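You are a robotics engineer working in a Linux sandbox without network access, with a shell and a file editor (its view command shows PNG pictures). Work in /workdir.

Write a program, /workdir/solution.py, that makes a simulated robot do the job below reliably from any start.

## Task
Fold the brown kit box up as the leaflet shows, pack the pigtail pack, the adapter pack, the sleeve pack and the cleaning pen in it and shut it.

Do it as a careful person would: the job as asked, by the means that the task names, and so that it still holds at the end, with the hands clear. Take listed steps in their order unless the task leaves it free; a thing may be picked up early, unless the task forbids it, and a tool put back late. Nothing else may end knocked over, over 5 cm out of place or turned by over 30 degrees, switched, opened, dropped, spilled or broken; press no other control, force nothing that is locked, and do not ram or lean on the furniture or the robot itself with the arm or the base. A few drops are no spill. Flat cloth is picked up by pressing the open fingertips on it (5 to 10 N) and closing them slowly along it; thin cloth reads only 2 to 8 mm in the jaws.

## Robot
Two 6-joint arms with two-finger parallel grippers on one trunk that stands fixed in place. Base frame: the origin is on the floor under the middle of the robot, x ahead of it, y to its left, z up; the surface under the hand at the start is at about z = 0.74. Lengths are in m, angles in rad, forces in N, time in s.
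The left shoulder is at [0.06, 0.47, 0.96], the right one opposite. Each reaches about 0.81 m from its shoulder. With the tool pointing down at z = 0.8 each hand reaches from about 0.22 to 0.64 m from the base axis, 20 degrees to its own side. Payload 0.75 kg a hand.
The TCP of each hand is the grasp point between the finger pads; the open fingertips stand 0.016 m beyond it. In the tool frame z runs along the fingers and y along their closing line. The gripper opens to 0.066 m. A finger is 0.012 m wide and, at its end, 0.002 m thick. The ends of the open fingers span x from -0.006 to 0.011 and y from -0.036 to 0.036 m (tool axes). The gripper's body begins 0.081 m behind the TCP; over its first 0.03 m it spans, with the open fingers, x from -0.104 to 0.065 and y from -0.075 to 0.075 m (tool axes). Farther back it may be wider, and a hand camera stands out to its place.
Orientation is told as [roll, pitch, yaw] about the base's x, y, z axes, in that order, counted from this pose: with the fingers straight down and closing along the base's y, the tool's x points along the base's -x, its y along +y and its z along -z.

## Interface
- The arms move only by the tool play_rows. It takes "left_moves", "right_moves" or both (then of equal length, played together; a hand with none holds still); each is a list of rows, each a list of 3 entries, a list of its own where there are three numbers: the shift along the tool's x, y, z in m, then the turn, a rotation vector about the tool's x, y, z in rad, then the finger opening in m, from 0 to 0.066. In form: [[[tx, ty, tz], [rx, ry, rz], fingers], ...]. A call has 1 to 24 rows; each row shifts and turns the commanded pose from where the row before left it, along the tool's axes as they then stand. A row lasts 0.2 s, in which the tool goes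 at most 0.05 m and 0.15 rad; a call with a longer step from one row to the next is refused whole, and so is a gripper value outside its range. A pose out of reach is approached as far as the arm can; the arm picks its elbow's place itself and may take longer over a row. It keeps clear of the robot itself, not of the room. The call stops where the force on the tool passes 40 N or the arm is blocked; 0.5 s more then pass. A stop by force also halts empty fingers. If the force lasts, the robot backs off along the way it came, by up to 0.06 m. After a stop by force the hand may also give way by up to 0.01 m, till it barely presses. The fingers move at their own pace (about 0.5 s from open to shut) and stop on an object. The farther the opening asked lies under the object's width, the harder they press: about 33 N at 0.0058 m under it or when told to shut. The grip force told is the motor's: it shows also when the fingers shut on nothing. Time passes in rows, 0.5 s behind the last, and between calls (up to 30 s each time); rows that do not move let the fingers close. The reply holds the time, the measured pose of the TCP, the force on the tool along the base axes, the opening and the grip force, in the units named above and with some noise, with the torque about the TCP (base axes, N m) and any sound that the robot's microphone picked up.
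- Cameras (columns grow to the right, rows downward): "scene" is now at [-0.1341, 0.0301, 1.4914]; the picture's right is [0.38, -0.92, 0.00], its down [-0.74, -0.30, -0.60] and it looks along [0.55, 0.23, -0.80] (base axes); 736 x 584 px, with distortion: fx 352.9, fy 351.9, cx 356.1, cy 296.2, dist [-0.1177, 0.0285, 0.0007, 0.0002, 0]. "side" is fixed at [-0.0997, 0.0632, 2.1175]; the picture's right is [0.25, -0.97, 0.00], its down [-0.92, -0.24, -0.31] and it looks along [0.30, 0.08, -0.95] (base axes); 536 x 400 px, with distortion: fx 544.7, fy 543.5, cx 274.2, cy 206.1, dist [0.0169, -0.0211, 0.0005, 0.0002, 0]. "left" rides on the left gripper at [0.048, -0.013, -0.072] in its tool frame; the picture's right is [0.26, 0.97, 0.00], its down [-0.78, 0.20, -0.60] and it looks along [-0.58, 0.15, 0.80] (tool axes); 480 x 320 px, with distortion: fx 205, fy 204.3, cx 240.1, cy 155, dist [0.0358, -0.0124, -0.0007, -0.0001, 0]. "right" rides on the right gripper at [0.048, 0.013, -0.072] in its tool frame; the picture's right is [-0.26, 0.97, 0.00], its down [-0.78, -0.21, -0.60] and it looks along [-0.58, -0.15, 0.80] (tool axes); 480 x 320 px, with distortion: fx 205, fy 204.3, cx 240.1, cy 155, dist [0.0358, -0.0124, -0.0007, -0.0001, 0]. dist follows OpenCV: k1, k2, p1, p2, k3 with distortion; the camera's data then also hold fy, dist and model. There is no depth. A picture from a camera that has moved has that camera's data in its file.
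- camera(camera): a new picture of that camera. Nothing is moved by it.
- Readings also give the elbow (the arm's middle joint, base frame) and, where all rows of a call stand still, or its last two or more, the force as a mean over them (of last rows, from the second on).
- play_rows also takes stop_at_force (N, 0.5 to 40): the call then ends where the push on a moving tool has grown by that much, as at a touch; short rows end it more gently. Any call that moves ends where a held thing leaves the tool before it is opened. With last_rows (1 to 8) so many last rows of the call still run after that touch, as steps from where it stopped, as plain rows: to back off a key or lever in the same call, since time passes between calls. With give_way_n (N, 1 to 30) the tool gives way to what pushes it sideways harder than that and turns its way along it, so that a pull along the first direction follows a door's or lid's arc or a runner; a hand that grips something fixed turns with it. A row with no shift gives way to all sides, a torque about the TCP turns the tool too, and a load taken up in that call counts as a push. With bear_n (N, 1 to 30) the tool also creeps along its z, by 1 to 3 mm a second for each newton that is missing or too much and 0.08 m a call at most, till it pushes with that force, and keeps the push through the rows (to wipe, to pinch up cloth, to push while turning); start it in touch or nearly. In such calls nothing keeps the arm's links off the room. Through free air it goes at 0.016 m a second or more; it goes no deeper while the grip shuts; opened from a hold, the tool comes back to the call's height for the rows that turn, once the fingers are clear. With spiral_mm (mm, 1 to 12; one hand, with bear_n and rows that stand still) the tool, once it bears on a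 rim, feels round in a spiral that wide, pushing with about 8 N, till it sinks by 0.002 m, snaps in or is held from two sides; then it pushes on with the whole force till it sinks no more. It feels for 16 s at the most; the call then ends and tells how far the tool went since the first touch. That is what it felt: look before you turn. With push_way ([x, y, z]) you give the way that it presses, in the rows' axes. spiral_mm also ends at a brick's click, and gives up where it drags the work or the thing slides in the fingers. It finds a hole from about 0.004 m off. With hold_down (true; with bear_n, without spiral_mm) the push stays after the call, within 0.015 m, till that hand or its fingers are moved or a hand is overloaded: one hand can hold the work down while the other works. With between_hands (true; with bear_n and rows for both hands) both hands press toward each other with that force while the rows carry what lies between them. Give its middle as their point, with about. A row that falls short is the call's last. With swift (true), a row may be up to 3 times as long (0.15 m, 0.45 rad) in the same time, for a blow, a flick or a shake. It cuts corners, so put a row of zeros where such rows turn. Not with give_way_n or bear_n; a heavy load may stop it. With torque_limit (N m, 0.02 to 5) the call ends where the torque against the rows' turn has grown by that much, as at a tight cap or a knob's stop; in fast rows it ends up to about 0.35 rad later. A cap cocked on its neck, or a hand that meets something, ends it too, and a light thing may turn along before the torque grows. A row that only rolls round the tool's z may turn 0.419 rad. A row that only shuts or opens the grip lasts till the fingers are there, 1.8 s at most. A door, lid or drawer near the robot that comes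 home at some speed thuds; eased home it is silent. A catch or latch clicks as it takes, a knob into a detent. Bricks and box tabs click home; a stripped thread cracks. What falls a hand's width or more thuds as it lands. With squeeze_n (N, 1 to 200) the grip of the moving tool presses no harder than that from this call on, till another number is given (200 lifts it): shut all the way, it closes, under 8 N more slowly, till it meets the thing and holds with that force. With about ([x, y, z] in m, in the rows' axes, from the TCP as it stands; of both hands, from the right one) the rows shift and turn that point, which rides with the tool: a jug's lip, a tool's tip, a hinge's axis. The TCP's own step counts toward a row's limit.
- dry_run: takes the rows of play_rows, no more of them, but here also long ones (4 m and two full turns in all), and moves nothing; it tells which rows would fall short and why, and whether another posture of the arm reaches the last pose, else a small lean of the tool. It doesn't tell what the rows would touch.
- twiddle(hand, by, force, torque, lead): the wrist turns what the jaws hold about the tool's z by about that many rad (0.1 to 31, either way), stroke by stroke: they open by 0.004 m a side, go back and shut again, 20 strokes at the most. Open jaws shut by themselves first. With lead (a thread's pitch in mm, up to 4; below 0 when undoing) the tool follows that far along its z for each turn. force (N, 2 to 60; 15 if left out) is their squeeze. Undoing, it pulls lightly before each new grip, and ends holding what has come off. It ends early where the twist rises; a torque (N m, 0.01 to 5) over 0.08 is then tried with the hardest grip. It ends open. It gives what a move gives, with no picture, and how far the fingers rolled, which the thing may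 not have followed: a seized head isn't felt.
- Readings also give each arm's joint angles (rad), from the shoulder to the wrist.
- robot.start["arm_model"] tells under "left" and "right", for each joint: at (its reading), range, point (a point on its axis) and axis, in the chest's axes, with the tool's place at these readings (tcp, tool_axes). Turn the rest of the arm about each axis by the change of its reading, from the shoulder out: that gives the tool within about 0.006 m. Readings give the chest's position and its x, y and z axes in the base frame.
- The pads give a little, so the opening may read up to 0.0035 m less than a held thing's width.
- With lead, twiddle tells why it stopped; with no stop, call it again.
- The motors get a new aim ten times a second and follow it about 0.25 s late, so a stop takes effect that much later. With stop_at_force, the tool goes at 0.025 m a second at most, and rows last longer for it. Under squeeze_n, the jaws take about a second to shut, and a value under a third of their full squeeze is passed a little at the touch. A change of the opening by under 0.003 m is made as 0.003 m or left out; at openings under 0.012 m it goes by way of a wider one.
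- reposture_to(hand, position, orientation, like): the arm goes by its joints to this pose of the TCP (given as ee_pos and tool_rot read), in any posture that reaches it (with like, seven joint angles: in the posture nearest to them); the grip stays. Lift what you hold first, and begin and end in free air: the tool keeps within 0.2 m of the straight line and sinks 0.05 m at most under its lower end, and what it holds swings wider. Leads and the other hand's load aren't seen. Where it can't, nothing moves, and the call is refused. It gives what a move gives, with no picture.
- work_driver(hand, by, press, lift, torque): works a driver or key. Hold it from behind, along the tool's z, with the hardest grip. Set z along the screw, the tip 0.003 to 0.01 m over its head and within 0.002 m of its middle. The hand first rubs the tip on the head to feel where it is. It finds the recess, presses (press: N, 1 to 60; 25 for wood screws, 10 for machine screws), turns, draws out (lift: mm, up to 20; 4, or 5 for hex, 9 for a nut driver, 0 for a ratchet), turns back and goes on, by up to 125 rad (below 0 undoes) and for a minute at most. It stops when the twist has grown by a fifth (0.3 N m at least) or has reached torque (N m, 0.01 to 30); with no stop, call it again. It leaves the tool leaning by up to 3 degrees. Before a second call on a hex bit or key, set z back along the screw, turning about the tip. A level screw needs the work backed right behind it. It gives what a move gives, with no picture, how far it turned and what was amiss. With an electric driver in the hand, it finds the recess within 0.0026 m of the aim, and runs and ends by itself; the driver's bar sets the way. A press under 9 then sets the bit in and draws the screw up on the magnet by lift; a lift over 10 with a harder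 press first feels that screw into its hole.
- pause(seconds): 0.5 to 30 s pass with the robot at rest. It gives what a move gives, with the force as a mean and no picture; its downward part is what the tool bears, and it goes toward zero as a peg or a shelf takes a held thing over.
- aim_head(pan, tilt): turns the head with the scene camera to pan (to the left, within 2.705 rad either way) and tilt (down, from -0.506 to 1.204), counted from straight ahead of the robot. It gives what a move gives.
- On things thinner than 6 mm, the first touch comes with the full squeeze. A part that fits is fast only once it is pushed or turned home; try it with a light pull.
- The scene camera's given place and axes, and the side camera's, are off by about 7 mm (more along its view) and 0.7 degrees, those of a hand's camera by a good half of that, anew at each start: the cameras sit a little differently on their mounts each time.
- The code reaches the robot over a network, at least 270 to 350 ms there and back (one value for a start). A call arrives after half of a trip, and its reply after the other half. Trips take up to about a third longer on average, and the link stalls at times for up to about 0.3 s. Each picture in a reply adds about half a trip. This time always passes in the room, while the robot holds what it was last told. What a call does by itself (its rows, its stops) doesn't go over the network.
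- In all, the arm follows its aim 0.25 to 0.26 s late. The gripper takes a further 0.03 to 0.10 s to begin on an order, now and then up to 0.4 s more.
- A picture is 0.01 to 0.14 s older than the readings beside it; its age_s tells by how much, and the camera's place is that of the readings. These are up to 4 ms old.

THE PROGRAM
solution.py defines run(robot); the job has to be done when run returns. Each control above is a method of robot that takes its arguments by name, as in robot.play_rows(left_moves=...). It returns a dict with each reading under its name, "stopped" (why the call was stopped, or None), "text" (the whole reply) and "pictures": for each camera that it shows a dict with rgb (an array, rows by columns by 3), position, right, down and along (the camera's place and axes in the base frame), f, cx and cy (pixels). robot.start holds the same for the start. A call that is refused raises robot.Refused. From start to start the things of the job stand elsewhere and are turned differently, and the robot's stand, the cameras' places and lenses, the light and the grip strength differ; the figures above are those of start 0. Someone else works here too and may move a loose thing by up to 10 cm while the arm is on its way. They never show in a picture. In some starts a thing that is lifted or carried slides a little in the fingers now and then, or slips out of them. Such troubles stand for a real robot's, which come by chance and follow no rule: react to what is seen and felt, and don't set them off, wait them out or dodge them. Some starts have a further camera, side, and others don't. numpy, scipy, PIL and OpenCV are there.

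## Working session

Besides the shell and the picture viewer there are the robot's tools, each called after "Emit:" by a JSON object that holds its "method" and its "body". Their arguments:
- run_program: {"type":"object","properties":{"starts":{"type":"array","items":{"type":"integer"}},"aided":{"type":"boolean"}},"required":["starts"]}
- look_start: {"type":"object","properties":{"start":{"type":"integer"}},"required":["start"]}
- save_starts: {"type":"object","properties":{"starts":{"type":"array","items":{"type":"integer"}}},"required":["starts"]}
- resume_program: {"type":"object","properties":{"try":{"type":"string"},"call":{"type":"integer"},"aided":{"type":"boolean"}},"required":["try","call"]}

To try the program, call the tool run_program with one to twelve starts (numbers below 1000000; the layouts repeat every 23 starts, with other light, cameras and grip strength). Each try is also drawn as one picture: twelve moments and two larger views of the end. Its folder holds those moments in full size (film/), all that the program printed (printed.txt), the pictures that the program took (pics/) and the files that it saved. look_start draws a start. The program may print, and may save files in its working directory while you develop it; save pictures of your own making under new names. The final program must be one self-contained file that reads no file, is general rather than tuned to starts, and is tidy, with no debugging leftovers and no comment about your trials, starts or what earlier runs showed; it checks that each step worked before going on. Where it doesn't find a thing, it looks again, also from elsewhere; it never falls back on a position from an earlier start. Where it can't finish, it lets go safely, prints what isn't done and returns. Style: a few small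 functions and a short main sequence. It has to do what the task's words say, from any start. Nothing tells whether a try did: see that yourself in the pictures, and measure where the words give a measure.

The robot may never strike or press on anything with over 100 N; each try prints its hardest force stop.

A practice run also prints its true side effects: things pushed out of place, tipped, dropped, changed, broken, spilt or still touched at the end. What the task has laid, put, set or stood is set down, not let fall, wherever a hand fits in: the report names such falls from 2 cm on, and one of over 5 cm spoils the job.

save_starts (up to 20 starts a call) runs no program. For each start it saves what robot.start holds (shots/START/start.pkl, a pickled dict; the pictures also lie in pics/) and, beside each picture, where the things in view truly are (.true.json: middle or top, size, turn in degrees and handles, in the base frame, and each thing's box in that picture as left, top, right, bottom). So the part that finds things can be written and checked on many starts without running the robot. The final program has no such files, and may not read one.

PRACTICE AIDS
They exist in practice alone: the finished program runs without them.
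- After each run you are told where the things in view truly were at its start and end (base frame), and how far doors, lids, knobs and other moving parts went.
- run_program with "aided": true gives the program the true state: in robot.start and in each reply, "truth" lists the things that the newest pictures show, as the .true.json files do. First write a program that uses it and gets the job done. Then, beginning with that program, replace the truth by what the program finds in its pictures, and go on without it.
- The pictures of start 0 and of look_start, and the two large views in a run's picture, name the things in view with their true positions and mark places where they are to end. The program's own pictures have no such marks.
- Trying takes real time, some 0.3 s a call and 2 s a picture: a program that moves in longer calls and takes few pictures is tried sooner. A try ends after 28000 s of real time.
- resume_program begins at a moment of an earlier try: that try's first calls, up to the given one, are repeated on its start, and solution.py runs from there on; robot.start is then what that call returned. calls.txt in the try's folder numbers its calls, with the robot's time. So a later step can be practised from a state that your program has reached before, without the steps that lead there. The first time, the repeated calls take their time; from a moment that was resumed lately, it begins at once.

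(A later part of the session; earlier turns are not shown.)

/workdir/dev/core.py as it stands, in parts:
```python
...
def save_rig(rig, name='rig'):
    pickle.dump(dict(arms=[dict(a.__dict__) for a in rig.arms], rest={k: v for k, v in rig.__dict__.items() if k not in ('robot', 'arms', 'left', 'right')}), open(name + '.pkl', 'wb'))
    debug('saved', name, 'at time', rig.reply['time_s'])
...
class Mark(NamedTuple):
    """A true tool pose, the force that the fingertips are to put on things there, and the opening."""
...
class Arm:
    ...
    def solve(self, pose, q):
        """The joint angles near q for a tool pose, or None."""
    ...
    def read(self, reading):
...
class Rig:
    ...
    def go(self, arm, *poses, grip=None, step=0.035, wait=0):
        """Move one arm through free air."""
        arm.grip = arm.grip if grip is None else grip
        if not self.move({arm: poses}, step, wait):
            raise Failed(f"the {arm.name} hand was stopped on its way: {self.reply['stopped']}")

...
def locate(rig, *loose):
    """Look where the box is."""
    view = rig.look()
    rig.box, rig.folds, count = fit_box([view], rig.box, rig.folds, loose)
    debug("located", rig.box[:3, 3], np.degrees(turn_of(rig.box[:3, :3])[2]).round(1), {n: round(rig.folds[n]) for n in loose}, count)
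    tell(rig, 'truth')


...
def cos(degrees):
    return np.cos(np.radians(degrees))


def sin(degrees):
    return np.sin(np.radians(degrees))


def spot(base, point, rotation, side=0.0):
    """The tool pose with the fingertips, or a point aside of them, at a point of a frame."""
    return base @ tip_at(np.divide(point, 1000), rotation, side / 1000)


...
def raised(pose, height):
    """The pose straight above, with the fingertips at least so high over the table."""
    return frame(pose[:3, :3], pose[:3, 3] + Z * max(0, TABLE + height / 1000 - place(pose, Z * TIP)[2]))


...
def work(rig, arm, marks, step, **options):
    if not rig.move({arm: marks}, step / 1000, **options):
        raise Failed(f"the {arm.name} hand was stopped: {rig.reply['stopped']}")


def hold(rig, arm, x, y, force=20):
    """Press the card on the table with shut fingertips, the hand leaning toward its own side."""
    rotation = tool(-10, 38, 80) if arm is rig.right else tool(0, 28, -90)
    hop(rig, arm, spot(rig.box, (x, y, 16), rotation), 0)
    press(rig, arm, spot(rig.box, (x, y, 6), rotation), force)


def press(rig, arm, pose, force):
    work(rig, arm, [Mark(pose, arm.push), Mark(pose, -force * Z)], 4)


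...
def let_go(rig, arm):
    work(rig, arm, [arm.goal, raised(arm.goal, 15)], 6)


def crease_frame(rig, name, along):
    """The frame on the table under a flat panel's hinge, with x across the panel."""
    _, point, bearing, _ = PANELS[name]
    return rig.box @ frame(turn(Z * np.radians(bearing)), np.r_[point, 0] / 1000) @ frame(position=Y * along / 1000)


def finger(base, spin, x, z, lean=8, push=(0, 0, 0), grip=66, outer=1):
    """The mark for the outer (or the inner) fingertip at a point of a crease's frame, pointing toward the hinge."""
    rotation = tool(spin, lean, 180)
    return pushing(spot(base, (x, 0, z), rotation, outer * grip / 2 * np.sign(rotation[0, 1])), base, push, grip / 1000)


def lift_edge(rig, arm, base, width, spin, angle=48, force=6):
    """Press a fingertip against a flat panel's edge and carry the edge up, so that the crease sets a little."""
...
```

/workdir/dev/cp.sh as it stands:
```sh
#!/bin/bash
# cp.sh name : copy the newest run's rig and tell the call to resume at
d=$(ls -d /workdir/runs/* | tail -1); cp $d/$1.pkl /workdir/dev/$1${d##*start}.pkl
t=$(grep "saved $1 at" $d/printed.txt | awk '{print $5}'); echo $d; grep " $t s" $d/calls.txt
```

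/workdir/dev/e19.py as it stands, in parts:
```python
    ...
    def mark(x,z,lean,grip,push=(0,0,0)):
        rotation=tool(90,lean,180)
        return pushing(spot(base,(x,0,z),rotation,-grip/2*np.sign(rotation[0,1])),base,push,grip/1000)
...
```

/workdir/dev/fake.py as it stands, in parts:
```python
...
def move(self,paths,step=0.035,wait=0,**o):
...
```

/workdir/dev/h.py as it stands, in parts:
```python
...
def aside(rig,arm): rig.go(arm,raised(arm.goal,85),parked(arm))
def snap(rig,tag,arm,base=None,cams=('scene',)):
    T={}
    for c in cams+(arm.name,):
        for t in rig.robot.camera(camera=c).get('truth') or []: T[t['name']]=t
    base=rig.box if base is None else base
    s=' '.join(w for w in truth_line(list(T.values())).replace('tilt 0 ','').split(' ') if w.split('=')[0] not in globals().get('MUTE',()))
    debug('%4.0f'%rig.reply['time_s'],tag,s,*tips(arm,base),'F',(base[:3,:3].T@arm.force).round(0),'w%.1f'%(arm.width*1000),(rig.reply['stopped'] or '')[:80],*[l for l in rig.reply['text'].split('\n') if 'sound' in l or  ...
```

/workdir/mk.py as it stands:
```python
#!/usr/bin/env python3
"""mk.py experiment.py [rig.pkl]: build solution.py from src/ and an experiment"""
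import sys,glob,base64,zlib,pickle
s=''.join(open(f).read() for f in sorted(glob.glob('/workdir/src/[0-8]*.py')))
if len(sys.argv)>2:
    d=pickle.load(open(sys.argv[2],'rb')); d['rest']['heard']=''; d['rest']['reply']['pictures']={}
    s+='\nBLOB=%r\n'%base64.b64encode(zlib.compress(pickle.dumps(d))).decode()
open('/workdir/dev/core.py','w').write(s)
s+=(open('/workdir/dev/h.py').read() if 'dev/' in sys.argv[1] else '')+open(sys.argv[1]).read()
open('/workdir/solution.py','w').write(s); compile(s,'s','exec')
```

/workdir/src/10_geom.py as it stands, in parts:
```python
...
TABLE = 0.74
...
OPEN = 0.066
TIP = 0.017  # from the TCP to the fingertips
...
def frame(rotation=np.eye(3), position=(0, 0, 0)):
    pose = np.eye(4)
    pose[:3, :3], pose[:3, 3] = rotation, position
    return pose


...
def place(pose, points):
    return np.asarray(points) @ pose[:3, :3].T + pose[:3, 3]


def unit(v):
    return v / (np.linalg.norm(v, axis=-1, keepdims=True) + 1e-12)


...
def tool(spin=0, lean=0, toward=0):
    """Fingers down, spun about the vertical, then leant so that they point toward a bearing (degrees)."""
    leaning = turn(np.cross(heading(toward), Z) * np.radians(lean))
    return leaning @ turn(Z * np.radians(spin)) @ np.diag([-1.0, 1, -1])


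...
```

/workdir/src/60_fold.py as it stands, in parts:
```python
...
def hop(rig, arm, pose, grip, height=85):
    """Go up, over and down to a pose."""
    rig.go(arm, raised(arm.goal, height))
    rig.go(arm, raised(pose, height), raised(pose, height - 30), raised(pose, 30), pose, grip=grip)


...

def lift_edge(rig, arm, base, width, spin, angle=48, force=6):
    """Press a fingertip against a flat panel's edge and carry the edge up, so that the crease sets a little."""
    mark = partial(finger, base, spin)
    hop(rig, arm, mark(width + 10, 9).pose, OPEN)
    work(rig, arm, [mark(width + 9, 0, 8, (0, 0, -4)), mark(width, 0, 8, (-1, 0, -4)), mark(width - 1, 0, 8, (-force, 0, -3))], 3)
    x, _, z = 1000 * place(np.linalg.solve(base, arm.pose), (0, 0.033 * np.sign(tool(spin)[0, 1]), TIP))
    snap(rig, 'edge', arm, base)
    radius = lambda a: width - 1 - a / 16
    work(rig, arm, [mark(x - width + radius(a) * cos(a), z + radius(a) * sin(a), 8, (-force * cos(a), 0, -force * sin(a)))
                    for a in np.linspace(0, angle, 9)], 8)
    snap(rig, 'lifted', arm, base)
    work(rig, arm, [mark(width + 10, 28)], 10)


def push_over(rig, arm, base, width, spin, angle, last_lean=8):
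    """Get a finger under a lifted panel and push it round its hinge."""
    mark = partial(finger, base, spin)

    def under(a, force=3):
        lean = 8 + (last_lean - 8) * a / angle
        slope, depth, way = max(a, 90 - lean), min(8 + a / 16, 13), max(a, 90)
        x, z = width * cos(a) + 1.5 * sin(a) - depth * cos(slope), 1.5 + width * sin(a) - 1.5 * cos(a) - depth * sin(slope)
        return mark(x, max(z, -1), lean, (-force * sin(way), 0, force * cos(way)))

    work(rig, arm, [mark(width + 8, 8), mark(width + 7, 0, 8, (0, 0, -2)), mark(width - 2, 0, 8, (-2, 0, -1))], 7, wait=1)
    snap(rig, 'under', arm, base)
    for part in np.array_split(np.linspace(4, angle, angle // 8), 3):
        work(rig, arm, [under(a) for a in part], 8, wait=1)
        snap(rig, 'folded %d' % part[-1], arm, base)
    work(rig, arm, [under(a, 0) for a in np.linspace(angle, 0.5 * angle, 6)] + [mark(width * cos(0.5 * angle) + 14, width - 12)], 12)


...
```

View /workdir/start0/pics/000_scene.png

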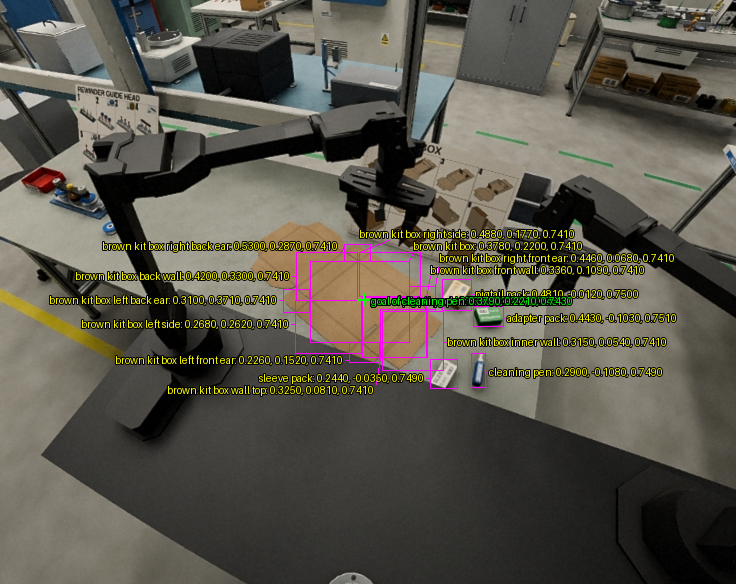

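```bash
cd /workdir; cut -c1-260 runs/045_start7/printed.txt | head -40; echo; cut -c1-220 runs/039_start7/printed.txt | head -30; cat dev/e15.py | head -40; cat dev/geo.py | head -40; ls runs/045_start7 runs/045_start7/pics | head -60
```

```text
located [0.3605 0.1922 0.74  ] 2.9 {} 235
  305 truth box [0.354, 0.193, 0.741] yaw 3.0 tilt 0 | LBe=86 RBe=88 Ls=68 Rs=69 LFe=85 RFe=87 
 314 edge box [0.354, 0.194, 0.741] yaw 3.0 | Ls=68 RFe=87 LFe=85 Rs=69 [52.3  0.1 -1. ] [-13.1   0.2   7.8] F [10. -1.  8.] w66.0 
 318 lifted box [0.357, 0.197, 0.741] yaw 4.0 | IW=21 WT=16 RFe=87 LFe=85 Ls=68 Rs=69 [40.   6.3 31.1] [-25.6   7.   37.9] F [ 26. -14.   7.] w66.0 
located [0.3631 0.1952 0.74  ] 4.1 {} 194
  320 truth box [0.357, 0.197, 0.741] yaw 4.0 tilt 0 | IW=6 WT=2 LBe=86 RBe=88 Ls=68 Rs=69 LFe=85 RFe=87 
 324 under box [0.357, 0.197, 0.741] yaw 4.0 | IW=6 WT=2 RFe=87 LFe=85 Ls=68 Rs=69 [51.  -0.2 -0.6] [-14.4  -0.3   8.2] F [13. -8.  4.] w66.0 
 327 folded 46 box [0.357, 0.197, 0.741] yaw 4.0 | IW=18 WT=13 FW=11 RFe=87 LFe=85 Ls=68 Rs=69 [33.8  2.7 31.3] [-30.3   2.3  47. ] F [-0.  3. -4.] w66.0 
 330 folded 97 box [0.357, 0.197, 0.741] yaw 4.0 | IW=13 WT=13 FW=37 RFe=87 LFe=85 Ls=68 Rs=69 [-6.2  0.9 41.7] [-68.3   0.1  63.9] F [ 9. -4.  2.] w66.0 
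 333 folded 140 box [0.357, 0.197, 0.741] yaw 4.0 | WT=8 FW=46 IW=8 RFe=87 LFe=85 Ls=68 Rs=69 [-28.    1.   22.9] [-88.2   0.8  49.8] F [ 7. -3.  1.] w66.0 
 337 set box [0.357, 0.197, 0.741] yaw 4.0 | IW=9 WT=7 FW=25 RFe=87 LFe=85 Ls=68 Rs=69 [   1.1 -179.2   41.9] [   0.8 -114.    50.7] F [-10. -12.   1.] w65.8 
located [0.3634 0.1952 0.74  ] 4.0 {'front wall': 23, 'inner wall': -25} 197
  342 truth box [0.357, 0.197, 0.741] yaw 4.0 tilt 0 | LBe=86 RBe=88 Ls=68 Rs=69 LFe=85 RFe=87 FW=21 WT=6 
located [0.3564 0.1192 0.74  ] 3.9 {'front wall': 20, 'inner wall': -23} 207
  347 truth box [0.35, 0.12, 0.741] yaw 4.0 tilt 0 | LBe=86 RBe=88 Ls=68 Rs=69 LFe=85 RFe=86 FW=19 WT=6 
saved near at time 347.4
 356 at box [0.35, 0.12, 0.741] yaw 4.0 | WT=11 FW=1 IW=15 RFe=86 LFe=85 Ls=68 Rs=69 [58.3  5.6  7.1] [ 5.2  5.4 45. ] F [ 4. -5.  6.] w65.3 
 359 (37, 31, 35) box [0.35, 0.12, 0.741] yaw 4.0 | FW=9 WT=6 LFe=85 IW=8 RFe=86 Ls=68 Rs=69 [30.9 -4.8 33.8] [-22.9  -6.   71.7] F [-1.  1. -4.] w65.8 
 362 (14, 44, 42) box [0.35, 0.12, 0.741] yaw 4.0 | LFe=85 FW=9 RFe=86 WT=6 Ls=68 IW=8 Rs=69 [ 6.7 -6.2 48.8] [-41.9  -7.3  93.1] F [-1.  1.  2.] w65.8 
 364 (2.5, 45, 48) box [0.35, 0.12, 0.741] yaw 4.0 | LFe=85 FW=9 RFe=86 WT=6 Ls=68 IW=8 Rs=69 [-3.5 -6.9 45.8] [-47.6  -7.8  94.6] F [-2.  0.  2.] w65.8 
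 366 (2, 40, 32, 50) box [0.35, 0.12, 0.741] yaw 4.0 | FW=9 LFe=85 RFe=86 WT=6 Ls=68 IW=8 Rs=69 [-4.9 -6.5 41.1] [-48.7  -7.3  68.7] F [ 7. -7.  2.] w51.7 
 369 (2, 30, 16, 38) box [0.35, 0.12, 0.741] yaw 4.0 | FW=9 LFe=85 RFe=86 WT=6 IW=8 Ls=68 Rs=69 [-5.7 -4.7 32. ] [-41.9  -5.3  42.6] F [ 9. -7.  2.] w37.7 
 372 (2, 24, 3, 19) box [0.35, 0.12, 0.741] yaw 4.0 | FW=9 LFe=85 WT=6 RFe=86 IW=8 Ls=68 Rs=69 [-6.7 -5.9 24.4] [-25.3  -6.2  25.6] F [ 8. -6.  2.] w18.7 
 374 (1.5, 23, 0, 10) box [0.35, 0.12, 0.741] yaw 4.0 | FW=9 LFe=85 WT=6 RFe=86 IW=8 Ls=68 Rs=69 [-6.5 -4.9 23.7] [-16.1  -5.   23.8] F [12. -9.  0.] w9.6 
 377 shut box [0.35, 0.12, 0.741] yaw 4.0 | FW=9 WT=6 RFe=86 LFe=85 IW=8 Ls=68 Rs=69 [-3.   4.7 23.4] [-3.   4.7 23.4] F [ 1. -1.  1.] w0.0 
 380 open box [0.35, 0.12, 0.741] yaw 4.0 | FW=9 WT=6 RFe=86 LFe=85 IW=8 Ls=68 Rs=69 [12.9  4.2 22.7] [-17.    4.3  22.6] F [ 5. -2.  1.] w29.9 
 392 end box [0.35, 0.12, 0.741] yaw 4.0 | Ls=68 Rs=69 [ 394.3 -123.1  321.4] [ 367.4 -136.2  321.4] F [-2.  3.  1.] w29.9 
saved rolled at time 391.7

miss 2.8 [ -5.247    7.2453 -11.4466   9.216   -1.007  -12.2556]
miss 3.0 [-2.8407 -4.7266 12.6225  0.0552 -3.3659  3.5799]
miss 5.3 [ 4.4831 -4.8705 -6.431  -3.4686  4.8944  2.2229]
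  308 landed box [0.354, 0.193, 0.742] yaw 3.0 tilt 0 | RFe=87 LFe=85 Rs=69 Ls=68 RBe=88 LBe=86  tip [   1.3 -181.     1. ] goal [  -0.  -181.4    3. ] F [ 3. -4. 19.] w 59.8 
  312 lifted box [0.354, 0.196, 0.742] yaw 2.0 tilt 0 | IW=11 WT=5 RFe=87 LFe=85 Rs=69 Ls=68 RBe=88 LBe=86  tip [  -1.1 -172.4    9.5] goal [  -0.  -175.5   10.5] F [  6. -10.   7.] w 47.6 
 315 set box [0.353, 0.203, 0.742] yaw 2.0 | RFe=87 LFe=85 Rs=69 Ls=68 [   3.  -210.7   37.9] [   3.  -147.3   20.3] F [ 2. -4. -6.] w65.8 
located [0.3591 0.2023 0.74  ] 2.2 {} 243
  323 truth box [0.353, 0.203, 0.741] yaw 2.0 tilt 0 | RBe=88 LBe=86 Rs=69 Ls=68 RFe=87 LFe=85 
miss 2.1 [-1.3555 -9.3369 11.8167  3.6132 -8.8439  0.2125]
miss 1.6 [-1.6656 -2.6565  7.0205  4.1893 -0.8183  0.3434]
miss 1.2 [-1.4963  3.6142 -3.4088  4.2237  3.9469 -3.9069]
 334 at edge box [0.353, 0.204, 0.741] yaw 2.0 | Rs=69 LFe=85 Ls=68 RFe=87 [108.8  -3.3  -0.4] [43.4 -3.1  8.3] F [15. -9.  5.] w66.0 
 338 (90, 30, 16) box [0.355, 0.207, 0.741] yaw 3.0 | IW=12 WT=13 FW=3 LFe=85 Rs=69 Ls=68 RFe=87 [99.8  3.6 27.8] [36.   4.5 44.6] F [ 3.  2. -1.] w66.0 
 341 (60, 53, 24) box [0.355, 0.207, 0.741] yaw 4.0 | IW=23 WT=9 LFe=85 RFe=87 Rs=69 Ls=68 [57.8  3.4 60.7] [-2.1  3.1 88.4] F [ 2.  1. -3.] w66.0 
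 344 (25, 75, 30) box [0.355, 0.207, 0.741] yaw 4.0 | LFe=85 Rs=69 Ls=68 RFe=87 WT=9 IW=22 [14.8 -9.6 79. ] [-33.9 -10.3 108.2] F [ 6. -4.  2.] w56.7 
 347 (-22, 76, 36) box [0.355, 0.207, 0.741] yaw 4.0 | LFe=85 Rs=69 Ls=68 RFe=87 WT=9 IW=22 [-31.7 -11.8  79.1] [-66.1 -12.1 104.8] F [11. -8.  1.] w42.9 
 351 left box [0.355, 0.207, 0.741] yaw 4.0 | Rs=69 Ls=68 IW=22 LFe=85 WT=9 RFe=87 [ 73.    0.6 120.6] [ 11.    1.1 143.3] F [-2.  1. -5.] w66.0 
saved raised at time 355.7
def aside(rig,arm): rig.go(arm,raised(arm.goal,85),parked(arm))
def trial(rig,L,R):
    for sy in (-1,1):
        for sx in (-1,1):
            fold_ear(rig,L,sx,sy)
    aside(rig,L); let_go(rig,R); aside(rig,R); locate(rig,'near side','far side')
    save_rig(rig,'ears')
import json,pickle,numpy as np,cv2,glob,sys,collections
acc=collections.defaultdict(list)
def add(T):
    if 'brown kit box inner wall' not in T or 'brown kit box back wall' not in T: return
    c=np.array(T['brown kit box']['centre'])
    d=np.array(T['brown kit box back wall']['centre'])-T['brown kit box inner wall']['centre']
    yaw=np.arctan2(d[1],d[0])-np.pi/2
    R=np.array([[np.cos(yaw),-np.sin(yaw),0],[np.sin(yaw),np.cos(yaw),0],[0,0,1]])
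    for n,t in T.items():
        if 'pivot' in t:
            acc[n].append(np.r_[R.T@(t['centre']-c),R.T@(t['pivot']-c),R.T@t['axis'],R.T@(t.get('handles',[c])[0]-c)])
for s in range(23):
    T={}
    for f in glob.glob(f'shots/{s}/pics/*.true.json'):
        for t in json.load(open(f))['things']: T[t['name']]=t
    add(T)
T={}
for r in pickle.load(open('runs/003_start13/log.pkl','rb')):
    for t in r['truth']: T[t['name']]=t
add(T)
np.set_printoptions(suppress=True,linewidth=200)
for n,a in acc.items():
    m=np.mean(a,0); print(n,len(a),'c',(m[:2]*1000).round(1),'p',(m[3:5]*1000).round(1),'ax',m[6:9].round(2),'h',(m[9:11]*1000).round(1))
print(T['brown kit box lid'],T['brown kit box lid flap'],T['brown kit box left lid wing'])
def proj(p,P):
    q=(P-p['position'])@np.array([p['right'],p['down'],p['along']]).T
    x,y=q[...,0]/q[...,2],q[...,1]/q[...,2]; k1,k2,p1,p2,k3=p['dist']; r=x*x+y*y; f=1+k1*r+k2*r*r
    return np.stack([(x*f+2*p1*x*y+p2*(r+2*x*x))*p['f']+p['cx'],(y*f+p1*(r+2*y*y)+2*p2*x*y)*p['fy']+p['cy']],-1)
ims=[]
for s,c in [(10,'scene'),(18,'scene'),(1,'scene'),(10,'left')]:
    d=pickle.load(open(f'shots/{s}/start.pkl','rb')); p=d['pictures'][c]
    b=json.load(open(f'shots/{s}/pics/000_scene.true.json'))['things'][0]
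    yaw=np.radians(b['yaw']); R=np.array([[np.cos(yaw),-np.sin(yaw),0],[np.sin(yaw),np.cos(yaw),0],[0,0,1]])
    v,u=np.meshgrid(np.arange(400,-240,-.7),np.arange(180,-180,-.7))
    P=np.stack([u,v,u*0+1.5],-1)/1000@R.T+b['centre']
    uv=proj(p,P).astype(np.float32)
    ims.append(cv2.remap(p['rgb'][:,:,::-1],uv,None,cv2.INTER_CUBIC))
cv2.imwrite('dev/a.png',np.vstack([np.hstack(ims[:2]),np.hstack(ims[2:])]))
runs/045_start7:
calls.txt
film
film.png
moves.pkl
near.pkl
pics
printed.txt
rolled.pkl
solution.py

runs/045_start7/pics:
179_scene.json
179_scene.png
180_scene.json
180_scene.png
184_scene.json
184_scene.png
185_right.json
185_right.png
187_scene.json
187_scene.png
188_right.json
188_right.png
190_scene.json
190_scene.png
191_scene.json
191_scene.png
193_scene.json
193_scene.png
194_right.json
194_right.png
196_scene.json
196_scene.png
197_right.json
197_right.png
199_scene.json
199_scene.png
200_right.json
200_right.png
202_scene.json
202_scene.png
203_right.json
203_right.png
205_scene.json
205_scene.png
206_right.json
206_right.png
208_scene.json
208_scene.png
209_scene.json
209_scene.png
211_scene.json
211_scene.png
212_scene.json
212_scene.png
216_scene.json
216_scene.png
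217_right.json
217_right.png
```

```bash
cd /workdir; cat > dev/e21.py <<'E'
MUTE=('LBe','RBe')
def trial(rig,L,R):
    hold(rig,L,0,0,20); locate(rig)
    top=lambda: crease_frame(rig,'front wall',0)@frame(position=X*.0565)
    lift_edge(rig,R,top(),53.5,90,55)
    rig.go(R,finger(top(),90,75,30,40,grip=0))
    locate(rig)
    let_go(rig,L); rot=tool(0,42,-90)
    rig.go(L,spot(rig.box,(0,-118,16),rot)); press(rig,L,spot(rig.box,(0,-118,5),rot),18)
    snap(rig,'held',L)
    base=top(); mark=partial(finger,base,90,grip=0); width=53.5
    def under(a,force=3):
        lean=40+15*a/135
        slope,depth=max(a,120-lean),min(8+a/16,13)
        x,z=width*cos(a)+4*sin(max(a,70))-depth*cos(slope),1.5+width*sin(a)-1.5*cos(a)-depth*sin(slope)
        way=max(a,90)
        return mark(x,max(z,1),lean,(-force*sin(way),0,force*cos(way)))
    work(rig,R,[mark(width+12,8,40),mark(width+10,1,40,(0,0,-2)),mark(width+1,1,40,(-2,0,-1))],7,wait=1); snap(rig,'under',R,base)
    for part in np.array_split(np.linspace(10,138,16),4):
        work(rig,R,[under(a) for a in part],8,wait=1); snap(rig,'folded %d'%part[-1],R,base)
    work(rig,R,[under(a,0) for a in np.linspace(138,70,6)]+[mark(50,50,45)],12)
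    aside(rig,R); let_go(rig,L); snap(rig,'set',L)
    rig.folds.update({'front wall':0,'wall top':28,'inner wall':36})
    aside(rig,L); locate(rig,'inner wall')
    save_rig(rig,'creased')
E
./mk.py dev/e21.py dev/ears7.pkl && dev/fake.py
```

```text
ok, about 49 s
```

Emit:
{"method": "resume_program", "body": {"try": "036_start7", "call": 135, "aided": true}}

```text
start 7: the program ran to its end; ended at 320 s after 12 calls; force stops 1, the hardest at 40 N; side effects: kit box is still touched; picture: runs/046_start7/film.png
truly, at the start (base frame, m): brown kit box middle [0.398, 0.134, 0.741], turned 4.0 degrees; pigtail pack middle [0.546, -0.128, 0.75], turned 83.0 degrees; brown kit box inside top [0.398, 0.136, 0.743], turned 4.0 degrees; adapter pack middle [0.391, -0.226, 0.751], turned 18.0 degrees; sleeve pack middle [0.463, -0.126, 0.749], turned 102.0 degrees; cleaning pen middle [0.318, -0.105, 0.749], turned -67.0 degrees; brown kit box left side middle [0.28, 0.125, 0.741], turned to 0.0 degrees (shut 90.0, open 0.0); brown kit box inner wall middle [0.411, -0.043, 0.741], turned to -0.0 degrees (shut 90.0, open 0.0); brown kit box left back ear middle [0.271, 0.242, 0.741], turned to 0.0 degrees (shut 90.0, open 0.0); brown kit box back wall middle [0.389, 0.252, 0.741], turned to -0.0 degrees (shut 90.0, open 0.0); brown kit box left front ear middle [0.289, 0.008, 0.741], turned to -0.0 degrees (shut 90.0, open 0.0); brown kit box wall top middle [0.409, -0.013, 0.741], turned to -0.0 degrees (shut 90.0, open 0.0); brown kit box front wall middle [0.407, 0.016, 0.741], turned to -0.0 degrees (shut 90.0, open 0.0); brown kit box right side middle [0.515, 0.143, 0.741], turned to 0.0 degrees (shut 90.0, open 0.0); brown kit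 box right back ear middle [0.506, 0.261, 0.741], turned to 0.0 degrees (shut 90.0, open 0.0); brown kit box left lid wing middle [0.272, 0.36, 0.741], turned to 0.0 degrees (shut 90.0, open 0.0)
truly, at the end (base frame, m): brown kit box middle [0.355, 0.199, 0.741], turned 4.0 degrees; pigtail pack middle [0.546, -0.128, 0.75], turned 83.0 degrees; brown kit box inside top [0.355, 0.201, 0.743], turned 4.0 degrees; adapter pack middle [0.391, -0.226, 0.751], turned 18.0 degrees; sleeve pack middle [0.463, -0.126, 0.749], turned 102.0 degrees; cleaning pen middle [0.318, -0.105, 0.749], turned -67.0 degrees; brown kit box inner wall middle [0.367, 0.022, 0.742], turned to -0.5 degrees (shut 90.0, open 0.0); brown kit box wall top middle [0.365, 0.051, 0.742], turned to -0.5 degrees (shut 90.0, open 0.0); brown kit box front wall middle [0.363, 0.081, 0.742], turned to 0.8 degrees (shut 90.0, open 0.0); brown kit box left side middle [0.254, 0.192, 0.766], turned to 67.7 degrees (shut 90.0, open 0.0); brown kit box right side middle [0.456, 0.206, 0.766], turned to 69.2 degrees (shut 90.0, open 0.0); brown kit box right front ear middle [0.435, 0.114, 0.777], turned to 86.7 degrees (shut 90.0, open 0.0); brown kit box left front ear middle [0.287, 0.104, 0.777], turned to 84.9 degrees (shut 90.0, open 0.0); brown kit box left back ear middle [0.275, 0.284, 0.777], turned to 86.3 degrees (shut 90.0, open 0.0); brown kit box back wall middle [0.347, 0.317, 0.742], turned to 0.0 degrees (shut 90.0, open 0.0); brown kit box right back ear middle [0.423, 0.293, 0.777], turned to 88.0 degrees (shut 90.0, open 0.0)
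truly, parts that move: brown kit box left side turns from 90 (shut) to 0 (open) degrees: 0 at the start, 0 to 67.7 on the way, 67.7 at the end; brown kit box inner wall turns from 90 (shut) to 0 (open) degrees: -0 at the start, -0.5 to 0.1 on the way, -0.5 at the end; brown kit box left back ear turns from 90 (shut) to 0 (open) degrees: 0 at the start, 0 to 86.5 on the way, 86.3 at the end; brown kit box back wall turns from 90 (shut) to 0 (open) degrees: -0 at the start, -0.1 to -0 on the way, 0 at the end; brown kit box left front ear turns from 90 (shut) to 0 (open) degrees: -0 at the start, -0 to 85 on the way, 84.9 at the end; brown kit box wall top turns from 90 (shut) to 0 (open) degrees: -0 at the start, -0.5 to -0 on the way, -0.5 at the end; brown kit box front wall turns from 90 (shut) to 0 (open) degrees: -0 at the start, -0 to 0.8 on the way, 0.8 at the end; brown kit box right side turns from 90 (shut) to 0 (open) degrees: 0 at the start, 0 to 69.2 on the way, 69.2 at the end
located [0.3602 0.1923 0.74  ] 3.0 {} 244
  305 truth box [0.354, 0.193, 0.741] yaw 3.0 tilt 0 | Ls=68 Rs=69 LBe=86 RBe=88 LFe=85 RFe=87 
 314 edge box [0.354, 0.194, 0.741] yaw 3.0 | Ls=68 Rs=69 RFe=87 LFe=85 [52.2 -0.4 -0.8] [-13.2  -0.4   8.1] F [ 24. -12.   5.] w66.0 
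FAILED the right hand was stopped: stopped in row 9 (left hand): the force on the tool passed its limit at 40 N (the readings are from after the stop); the commanded pose is now the measured one
```

```bash
cd /workdir; cat dev/mv.py; python3 dev/mv.py 046 0 20 | cut -c1-250; cat runs/046_start7/calls.txt | tail -8 | cut -c1-200; ls runs/046_start7/film runs/046_start7/pics | tail -30
```

```text
import sys,pickle
from u import *
import core
from core import *
run=sys.argv[1]; a,b=(int(v) for v in sys.argv[2:4])
import glob
box=pickle.load(open(sorted(glob.glob(f'/workdir/runs/{run}/*.pkl'))[0],'rb')) if 0 else None
M=moves(run)
for i,m in list(enumerate(M))[a:b]:
    inv=np.linalg.inv(m.get('box',on_table(.398,.134,np.radians(4.3))))
    print(i,'%.1f'%m['t'],m['n'],*['%s %s F%s p%s'%(k[0],(place(inv@v['pose'],(0,0,TIP))*1000).round(1),(inv[:3,:3]@v['force']).round(0),(inv[:3,:3]@v['push']).round(0)) for k,v in m['arms'].items()],(m['stopped'] or '')[:60])
140 306.3 s camera
141 307.4 s play_rows
142 311.5 s play_rows
143 314.1 s play_rows
144 314.4 s camera
145 314.9 s camera
146 317.8 s play_rows
147 320.0 s play_rows
runs/046_start7/film:
00_294s.png
01_294s.png
02_306s.png
03_306s.png
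04_306s.png
05_306s.png
06_306s.png
07_314s.png
08_314s.png
09_314s.png
10_320s.png
11_320s.png

runs/046_start7/pics:
179_scene.json
179_scene.png
180_scene.json
180_scene.png
184_scene.json
184_scene.png
185_right.json
185_right.pngTraceback (most recent call last):
  File "/workdir/dev/mv.py", line 8, in <module>
    M=moves(run)
  File "/workdir/dev/u.py", line 41, in moves
    f=open(f'/workdir/runs/{run}/moves.pkl','rb'); out=[]
FileNotFoundError: [Errno 2] No such file or directory: '/workdir/runs/046/moves.pkl'
```

```bash
cd /workdir; python3 dev/mv.py 046_start7 0 20 | cut -c1-250; echo;  python3 dev/mv.py 045_start7 5 12 | cut -c1-250; cat dev/u.py
```

```text
0 299.1 {'left_moves': 1} l [-94.4 172.8 320.5] F[ 2. -3.  1.] p[0. 0. 0.] r [-129.9 -549.   323.6] F[-0.  0. -3.] p[0. 0. 0.] 
1 302.4 {'left_moves': 12} l [-3.5 -0.5 16.5] F[0. 0. 3.] p[0. 0. 0.] r [-129.8 -548.9  324.3] F[ 0.  1. -3.] p[0. 0. 0.] 
2 305.3 {'left_moves': 10} l [-3.5 -0.5  3.7] F[ 0. -1. 24.] p[  0.   0. -20.] r [-129.7 -549.   324.7] F[ 1.  1. -2.] p[0. 0. 0.] 
3 307.4 {'right_moves': 1} l [-3.6 -0.3  3.7] F[-1. -0. 22.] p[  0.   0. -20.] r [-129.  -548.9  325. ] F[ 0.  1. -2.] p[0. 0. 0.] 
4 311.5 {'right_moves': 16} l [-3.6 -0.3  3.8] F[-0. -0. 22.] p[  0.   0. -20.] r [  -1.3 -177.3   13.1] F[1. 1. 2.] p[0. 0. 0.] 
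5 314.1 {'right_moves': 9} l [-3.4  0.3  3.6] F[-1.  2. 24.] p[  0.   0. -20.] r [  -0.4 -167.5    3.7] F[-12. -24.   5.] p[-0.  6. -3.] 
6 317.8 {'right_moves': 9} l [-1.6  0.2  6. ] F[ 0. -0.  1.] p[  0.   0. -20.] r [   2.  -158.1   23.4] F[ 9. 10. -2.] p[-0.  3. -5.] stopped in row 9 (left hand): the force on the tool passed i
7 320.0 {'left_moves': 7} l [-2.1  2.6  3.8] F[-1.  1. 27.] p[  0.   0. -20.] r [   4.2 -160.    23.6] F[ 7. 10. -2.] p[0. 0. 0.] 

5 314.3 {'right_moves': 10} l [-3.9 45.7  3.8] F[-2.  2. 28.] p[  0.   0. -20.] r [   0.1 -167.6    3.4] F[ -1. -10.   8.] p[-0.  6. -3.] 
6 317.8 {'right_moves': 9} l [-2.2 48.1  3.8] F[-4.  6. 31.] p[  0.   0. -20.] r [   6.6 -155.2   34.5] F[-14. -26.   7.] p[-0.  3. -5.] 
7 320.4 {'right_moves': 4} l [-2.2 48.1  3.9] F[-3.  5. 30.] p[  0.   0. -20.] r [   2.3 -179.5   32.9] F[ 9. 12. -4.] p[0. 0. 0.] 
8 324.1 {'right_moves': 9} l [-4.1 45.3  3.9] F[-2.  3. 28.] p[  0.   0. -20.] r [  -0.3 -166.3    3.8] F[ -8. -13.   4.] p[-0.  2. -1.] 
9 327.2 {'right_moves': 7} l [-3.9 45.4  3.8] F[-3.  5. 29.] p[  0.   0. -20.] r [   2.5 -149.8   39.2] F[ 3.  0. -4.] p[-0.  3.  0.] 
10 330.4 {'right_moves': 7} l [-3.9 45.3  3.8] F[-3.  3. 29.] p[  0.   0. -20.] r [   0.5 -110.8   52.8] F[-4. -9.  2.] p[-0.  3. -0.] 
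11 333.4 {'right_moves': 6} l [-3.9 45.3  3.8] F[-2.  4. 28.] p[  0.   0. -20.] r [  0.9 -89.9  36.3] F[-3. -7.  1.] p[-0.  2. -2.] 
import json,pickle,numpy as np,cv2,glob,sys
np.set_printoptions(suppress=True,linewidth=200,precision=4)
def proj(p,P):
    q=(P-p['position'])@np.array([p['right'],p['down'],p['along']]).T
    x,y=q[...,0]/q[...,2],q[...,1]/q[...,2]; k1,k2,p1,p2,k3=p['dist']; r=x*x+y*y; f=1+k1*r+k2*r*r
    return np.stack([(x*f+2*p1*x*y+p2*(r+2*x*x))*p['f']+p['cx'],(y*f+p1*(r+2*y*y)+2*p2*x*y)*p['fy']+p['cy']],-1)
def ray(p,uv):
    K=np.array([[p['f'],0,p['cx']],[0,p['fy'],p['cy']],[0,0,1]])
    x,y=cv2.undistortPoints(np.array([[uv]],float),K,np.array(p['dist']))[0,0]
    d=x*np.array(p['right'])+y*np.array(p['down'])+p['along']; return d/np.linalg.norm(d)
def tri(obs):
    A=np.zeros((3,3));b=np.zeros(3)
    for p,uv in obs:
        d=ray(p,uv);M=np.eye(3)-np.outer(d,d);A+=M;b+=M@p['position']
    return np.linalg.solve(A,b)
def start(s): return pickle.load(open(f'/workdir/shots/{s}/start.pkl','rb'))
def truth(s):
    T={}
    for f in glob.glob(f'/workdir/shots/{s}/pics/*.true.json'):
        for t in json.load(open(f))['things']: T[t['name']]=t
    return T
def grid(ims,n):
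    ims=list(ims)
    h=max(i.shape[0] for i in ims);w=max(i.shape[1] for i in ims)
    ims=[cv2.copyMakeBorder(i,0,h-i.shape[0],0,w-i.shape[1],0) for i in ims]
    while len(ims)%n: ims.append(ims[0]*0)
    return np.vstack([np.hstack(ims[i:i+n]) for i in range(0,len(ims),n)])
COL=[(0,0,220),(0,150,0),(220,0,0),(180,180,0),(180,0,180),(0,170,220),(0,0,0)]
def plot(Y,Y2=None,w=800,h=260,title=''):
    Y=np.array(Y,float).reshape(len(Y),-1); al=Y if Y2 is None else np.r_[Y,Y2]
    lo,hi=al.min(),al.max(); im=np.full((h,w,3),255,np.uint8)
    fy=lambda v:(h-10-(v-lo)/(hi-lo+1e-9)*(h-20))
    st=10**np.floor(np.log10((hi-lo)/2+1e-9)); st*=1 if (hi-lo)/st<8 else 2
    for v in np.arange(np.ceil(lo/st)*st,hi,st): cv2.line(im,(0,int(fy(v))),(w,int(fy(v))),(220,220,220)); cv2.putText(im,'%g'%round(v,3),(0,int(fy(v))),0,.4,(0,0,0))
    X=30+np.arange(len(Y))*(w-40)/len(Y)
    for Z,t in((Y,2),(Y2,1)):
        if Z is None: continue
        for i in range(Z.shape[1]): cv2.polylines(im,[np.c_[X,fy(Z[:,i])].astype(np.int32)],False,COL[i],t,cv2.LINE_AA)
    cv2.putText(im,title,(40,14),0,.5,(0,0,0)); return im
def moves(run):
    f=open(f'/workdir/runs/{run}/moves.pkl','rb'); out=[]
    while True:
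        try: out.append(pickle.load(f))
        except EOFError: return out
```

View /workdir/runs/046_start7/pics/185_right.png

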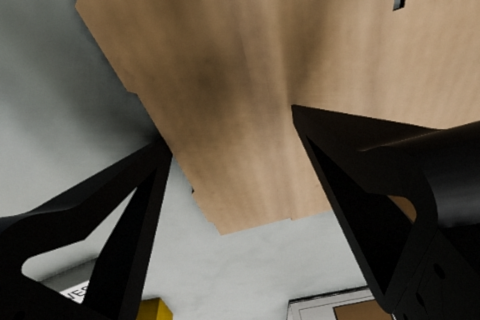

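```bash
cd /workdir; python3 - <<'E'
s=open('src/60_fold.py').read()
a=s.index('def lift_edge'); b=s.index('def push_over')
s=s[:a]+'''def lift_edge(rig, arm, base, width, spin, angle=50, squeeze=4):
    """Let one finger close on a flat panel's edge with a steady force and carry the edge up, so that the crease sets."""
    mark = partial(finger, base, spin)
    hop(rig, arm, mark(width + 10, 9).pose, OPEN)
    work(rig, arm, [mark(width + 9, 0, 8, (0, 0, -4)), mark(width + 4, 0, 8, (-1, 0, -4))], 3)
    snap(rig, 'down', arm, base)
    rig.move({arm: [mark(width + 4, 0, 8, (-1.5 * squeeze, 0, -4))._replace(grip=0)]}, wait=3, squeeze_n=squeeze)
    x, _, z = 1000 * place(np.linalg.solve(base, arm.pose), (0, arm.width / 2 * np.sign(tool(spin)[0, 1]), TIP))
    snap(rig, 'edge', arm, base)
    grip = 1000 * arm.width
    for part in np.array_split(np.linspace(0, angle, 9), 3):
        rig.move({arm: [mark(x + width * (cos(a) - 1), z + width * sin(a), 8, (-1.5 * squeeze, 0, 0), np.interp(a, (0, 20), (grip, 46)))._replace(grip=0)
                        for a in part]}, 0.008)
        snap(rig, 'lifted %d' % part[-1], arm, base)
    work(rig, arm, [mark(width + 10, 28)], 10, squeeze_n=200)


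'''+s[b:]
open('src/60_fold.py','w').write(s)
E
./mk.py dev/e21.py dev/ears7.pkl && dev/fake.py
```

```text
ok, about 52 s
```

Emit:
{"method": "resume_program", "body": {"try": "036_start7", "call": 135, "aided": true}}

```text
start 7: the program ran to its end; ended at 367 s after 54 calls; force stops 0; side effects: none; picture: runs/047_start7/film.png
truly, at the start (base frame, m): brown kit box middle [0.398, 0.134, 0.741], turned 4.0 degrees; pigtail pack middle [0.546, -0.128, 0.75], turned 83.0 degrees; brown kit box inside top [0.398, 0.136, 0.743], turned 4.0 degrees; adapter pack middle [0.391, -0.226, 0.751], turned 18.0 degrees; sleeve pack middle [0.463, -0.126, 0.749], turned 102.0 degrees; cleaning pen middle [0.318, -0.105, 0.749], turned -67.0 degrees; brown kit box left side middle [0.28, 0.125, 0.741], turned to 0.0 degrees (shut 90.0, open 0.0); brown kit box inner wall middle [0.411, -0.043, 0.741], turned to -0.0 degrees (shut 90.0, open 0.0); brown kit box left back ear middle [0.271, 0.242, 0.741], turned to 0.0 degrees (shut 90.0, open 0.0); brown kit box back wall middle [0.389, 0.252, 0.741], turned to -0.0 degrees (shut 90.0, open 0.0); brown kit box left front ear middle [0.289, 0.008, 0.741], turned to -0.0 degrees (shut 90.0, open 0.0); brown kit box wall top middle [0.409, -0.013, 0.741], turned to -0.0 degrees (shut 90.0, open 0.0); brown kit box front wall middle [0.407, 0.016, 0.741], turned to -0.0 degrees (shut 90.0, open 0.0); brown kit box right side middle [0.515, 0.143, 0.741], turned to 0.0 degrees (shut 90.0, open 0.0); brown kit box right back ear middle [0.506, 0.261, 0.741], turned to 0.0 degrees (shut 90.0, open 0.0); brown kit box left lid wing middle [0.272, 0.36, 0.741], turned to 0.0 degrees (shut 90.0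, open 0.0)
truly, at the end (base frame, m): brown kit box middle [0.354, 0.196, 0.742], turned 3.0 degrees; pigtail pack middle [0.546, -0.128, 0.75], turned 83.0 degrees; brown kit box inside top [0.354, 0.197, 0.743], turned 3.0 degrees; adapter pack middle [0.391, -0.226, 0.751], turned 18.0 degrees; sleeve pack middle [0.463, -0.126, 0.749], turned 102.0 degrees; cleaning pen middle [0.318, -0.105, 0.749], turned -67.0 degrees; brown kit box left back ear middle [0.275, 0.282, 0.777], turned to 86.4 degrees (shut 90.0, open 0.0); brown kit box left lid wing middle [0.234, 0.424, 0.742], turned to 0.0 degrees (shut 90.0, open 0.0); brown kit box right back ear middle [0.423, 0.289, 0.777], turned to 88.2 degrees (shut 90.0, open 0.0); brown kit box back wall middle [0.348, 0.314, 0.742], turned to -0.0 degrees (shut 90.0, open 0.0); brown kit box lid middle [0.342, 0.427, 0.741], turned to 0.0 degrees (shut 90.0, open 0.0); brown kit box left side middle [0.253, 0.19, 0.766], turned to 67.7 degrees (shut 90.0, open 0.0); brown kit box lid flap middle [0.336, 0.535, 0.742], turned to 0.0 degrees (shut 90.0, open 0.0); brown kit box right lid wing middle [0.449, 0.436, 0.742], turned to 0.0 degrees (shut 90.0, open 0.0); brown kit box left front ear middle [0.285, 0.101, 0.777], turned to 84.9 degrees (shut 90.0, open 0.0); brown kit box right side middle [0.455, 0.201, 0.766], turned to 69.2 degrees (shut 90.0, open 0.0)
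truly, parts that move: brown kit box left side turns from 90 (shut) to 0 (open) degrees: 0 at the start, 0 to 67.7 on the way, 67.7 at the end; brown kit box inner wall turns from 90 (shut) to 0 (open) degrees: -0 at the start, -0 to 22.4 on the way, 8.7 at the end; brown kit box left back ear turns from 90 (shut) to 0 (open) degrees: 0 at the start, 0 to 86.5 on the way, 86.4 at the end; brown kit box back wall turns from 90 (shut) to 0 (open) degrees: -0 at the start, -0.1 to -0 on the way, -0 at the end; brown kit box left front ear turns from 90 (shut) to 0 (open) degrees: -0 at the start, -0 to 85 on the way, 84.9 at the end; brown kit box wall top turns from 90 (shut) to 0 (open) degrees: -0 at the start, -0.1 to 113.5 on the way, 60.6 at the end; brown kit box front wall turns from 90 (shut) to 0 (open) degrees: -0 at the start, -0.1 to 5.5 on the way, 0 at the end; brown kit box right side turns from 90 (shut) to 0 (open) degrees: 0 at the start, 0 to 69.2 on the way, 69.2 at the end
located [0.3602 0.1923 0.74  ] 3.0 {} 244
  305 truth box [0.354, 0.193, 0.741] yaw 3.0 tilt 0 | Ls=68 Rs=69 LBe=86 RBe=88 LFe=85 RFe=87 
 314 down box [0.354, 0.193, 0.741] yaw 3.0 | Ls=68 Rs=69 RFe=87 LFe=85 [61.3 -1.5 -0.7] [-4.2 -0.4  7.5] F [14. -9. 10.] w66.0 
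 316 edge box [0.354, 0.195, 0.741] yaw 3.0 | Ls=68 Rs=69 LFe=85 RFe=87 [51.3 -0.7 -0.7] [-9.4 -0.8  8. ] F [10. -1.  3.] w61.4 
 319 lifted 13 box [0.354, 0.195, 0.741] yaw 3.0 | IW=2 WT=2 FW=3 Ls=68 Rs=69 LFe=85 RFe=87 [50.3 -0.3  8.7] [-8.1 -0.8 16.7] F [-4.  9. -6.] w59.0 
 321 lifted 34 box [0.354, 0.195, 0.741] yaw 3.0 | IW=9 WT=10 FW=6 Ls=68 Rs=69 LFe=85 RFe=87 [46.1 -0.2 26.6] [-12.6  -0.7  34.8] F [13. -3. -1.] w59.3 
 324 lifted 55 box [0.354, 0.196, 0.741] yaw 3.0 | IW=22 WT=36 Ls=68 LFe=85 RFe=87 Rs=69 [25.8 -0.2 47. ] [-32.   -1.3  56.2] F [16. -7.  4.] w58.5 
located [0.3604 0.1951 0.74  ] 3.3 {} 257
  328 truth box [0.354, 0.196, 0.741] yaw 3.0 tilt 0 | IW=7 Ls=68 WT=14 Rs=69 LBe=86 RBe=88 LFe=85 RFe=87 
 336 held box [0.354, 0.195, 0.742] yaw 3.0 | WT=14 IW=7 LFe=85 RFe=87 Ls=68 Rs=69 [  -1.9 -117.5    2.7] [  -1.9 -117.5    2.7] F [-2.  2. 28.] w0.0 
 340 under box [0.354, 0.195, 0.742] yaw 3.0 | IW=7 WT=14 LFe=85 RFe=87 Ls=68 Rs=69 [47.4 -7.2  2.4] [47.4 -7.2  2.4] F [ 5. -5.  3.] w0.0 
 342 folded 35 box [0.354, 0.195, 0.742] yaw 3.0 | IW=14 WT=26 LFe=85 RFe=87 Ls=68 Rs=69 [37.9 -9.3 22.4] [37.9 -9.3 22.4] F [ 1.  2. -6.] w0.0 
 345 folded 69 box [0.354, 0.195, 0.742] yaw 3.0 | IW=21 WT=52 LFe=85 RFe=87 Ls=68 Rs=69 [14.2 -6.5 39.8] [14.2 -6.5 39.8] F [ 9. -5.  3.] w0.0 
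 348 folded 103 box [0.354, 0.195, 0.742] yaw 3.0 | IW=20 WT=85 LFe=85 RFe=87 Ls=68 Rs=69 [-10.8  -4.6  42.7] [-10.8  -4.6  42.7] F [ 9. -5.  5.] w0.0 
 351 folded 138 box [0.354, 0.196, 0.742] yaw 3.0 | IW=18 WT=114 LFe=85 RFe=87 Ls=68 Rs=69 [-28.5  -2.2  33.3] [-28.5  -2.2  33.3] F [ 19. -11.  14.] w0.0 
 361 set box [0.354, 0.196, 0.742] yaw 3.0 | WT=61 IW=9 LFe=85 RFe=87 Ls=68 Rs=69 [  -2.9 -119.9   15. ] [  -2.9 -119.9   15. ] F [ 3. -4. -6.] w0.0 
located [0.3607 0.1949 0.74  ] 3.5 {'inner wall': 46} 275
  365 truth box [0.354, 0.196, 0.742] yaw 3.0 tilt 0 | LBe=86 RBe=88 Ls=68 LFe=85 Rs=69 
saved creased at time 365.2
```

```bash
cd /workdir; dev/cp.sh creased; cat > dev/e22.py <<'E'
MUTE=('LBe','RBe')
def trial(rig,L,R):
    rig.folds.update({'wall top':60,'inner wall':9})
    rot=tool(0,35,-90)
    hop(rig,L,spot(rig.box,(0,30,16),rot),0); press(rig,L,spot(rig.box,(0,30,5),rot),18)
    d=np.array([.36,.115,TABLE])-rig.box[:3,3]; p=L.goal; f=18*(.3*unit(d)-Z)
    work(rig,L,[Mark(p,f),Mark(frame(position=d)@p,f),Mark(frame(position=d)@p,-16*Z)],8)
    rig.box=frame(position=d)@rig.box; locate(rig,'wall top')
    save_rig(rig,'near')
    roll(rig,L,R)
def roll(rig,L,R):
    base=crease_frame(rig,'front wall',0); mark=partial(finger,base,90)
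    def on(t,f,s): return 53*cos(t)+s*cos(t+f)+1.5*sin(t+f), 1.5+53*sin(t)+s*sin(t+f)-1.5*cos(t+f)
    hop(rig,R,mark(80,32,30).pose,OPEN,110)
    work(rig,R,[mark(*on(t,f,35),30) for t,f in ((0,75),(8,85),(22,88),(36,88),(50,88))],8,wait=1); snap(rig,'stroked',R,base)
    work(rig,R,[mark(*on(36,80,35),30),mark(62,50,30),mark(62,5,35)],10); snap(rig,'outside',R,base)
    for part in ([(10,35),(25,35),(40,35)],[(55,38),(70,42)],[(80,45),(90,48)]):
        work(rig,R,[mark(44*cos(t)+1.5*sin(t),1.5+44*sin(t)-1.5*cos(t),l) for t,l in part],8,wait=1); snap(rig,str(part[-1]),R,base)
    for part in ([(44,35,56),(42,20,48)],[(35,12,43)],[(28,6,35)],[(22,2,23)],[(20,0,12)]):
        work(rig,R,[mark(1.5,z,l,(0,0,0),g) for z,l,g in part],6,wait=1); snap(rig,str(part[-1]),R,base)
    R.grip=0; rig.move({R:[R.goal]},wait=3); snap(rig,'shut',R,base)
    R.grip=.03; rig.move({R:[R.goal]},wait=3); snap(rig,'open',R,base)
    rig.go(R,raised(R.goal,90),step=.015); aside(rig,R); let_go(rig,L); aside(rig,L);snap(rig,'end',R,base)
    save_rig(rig,'rolled')
E
./mk.py dev/e22.py dev/creased7.pkl && dev/fake.py
```

```text
/workdir/runs/047_start7
187 365.2 s play_rows
ok, about 49 s
```

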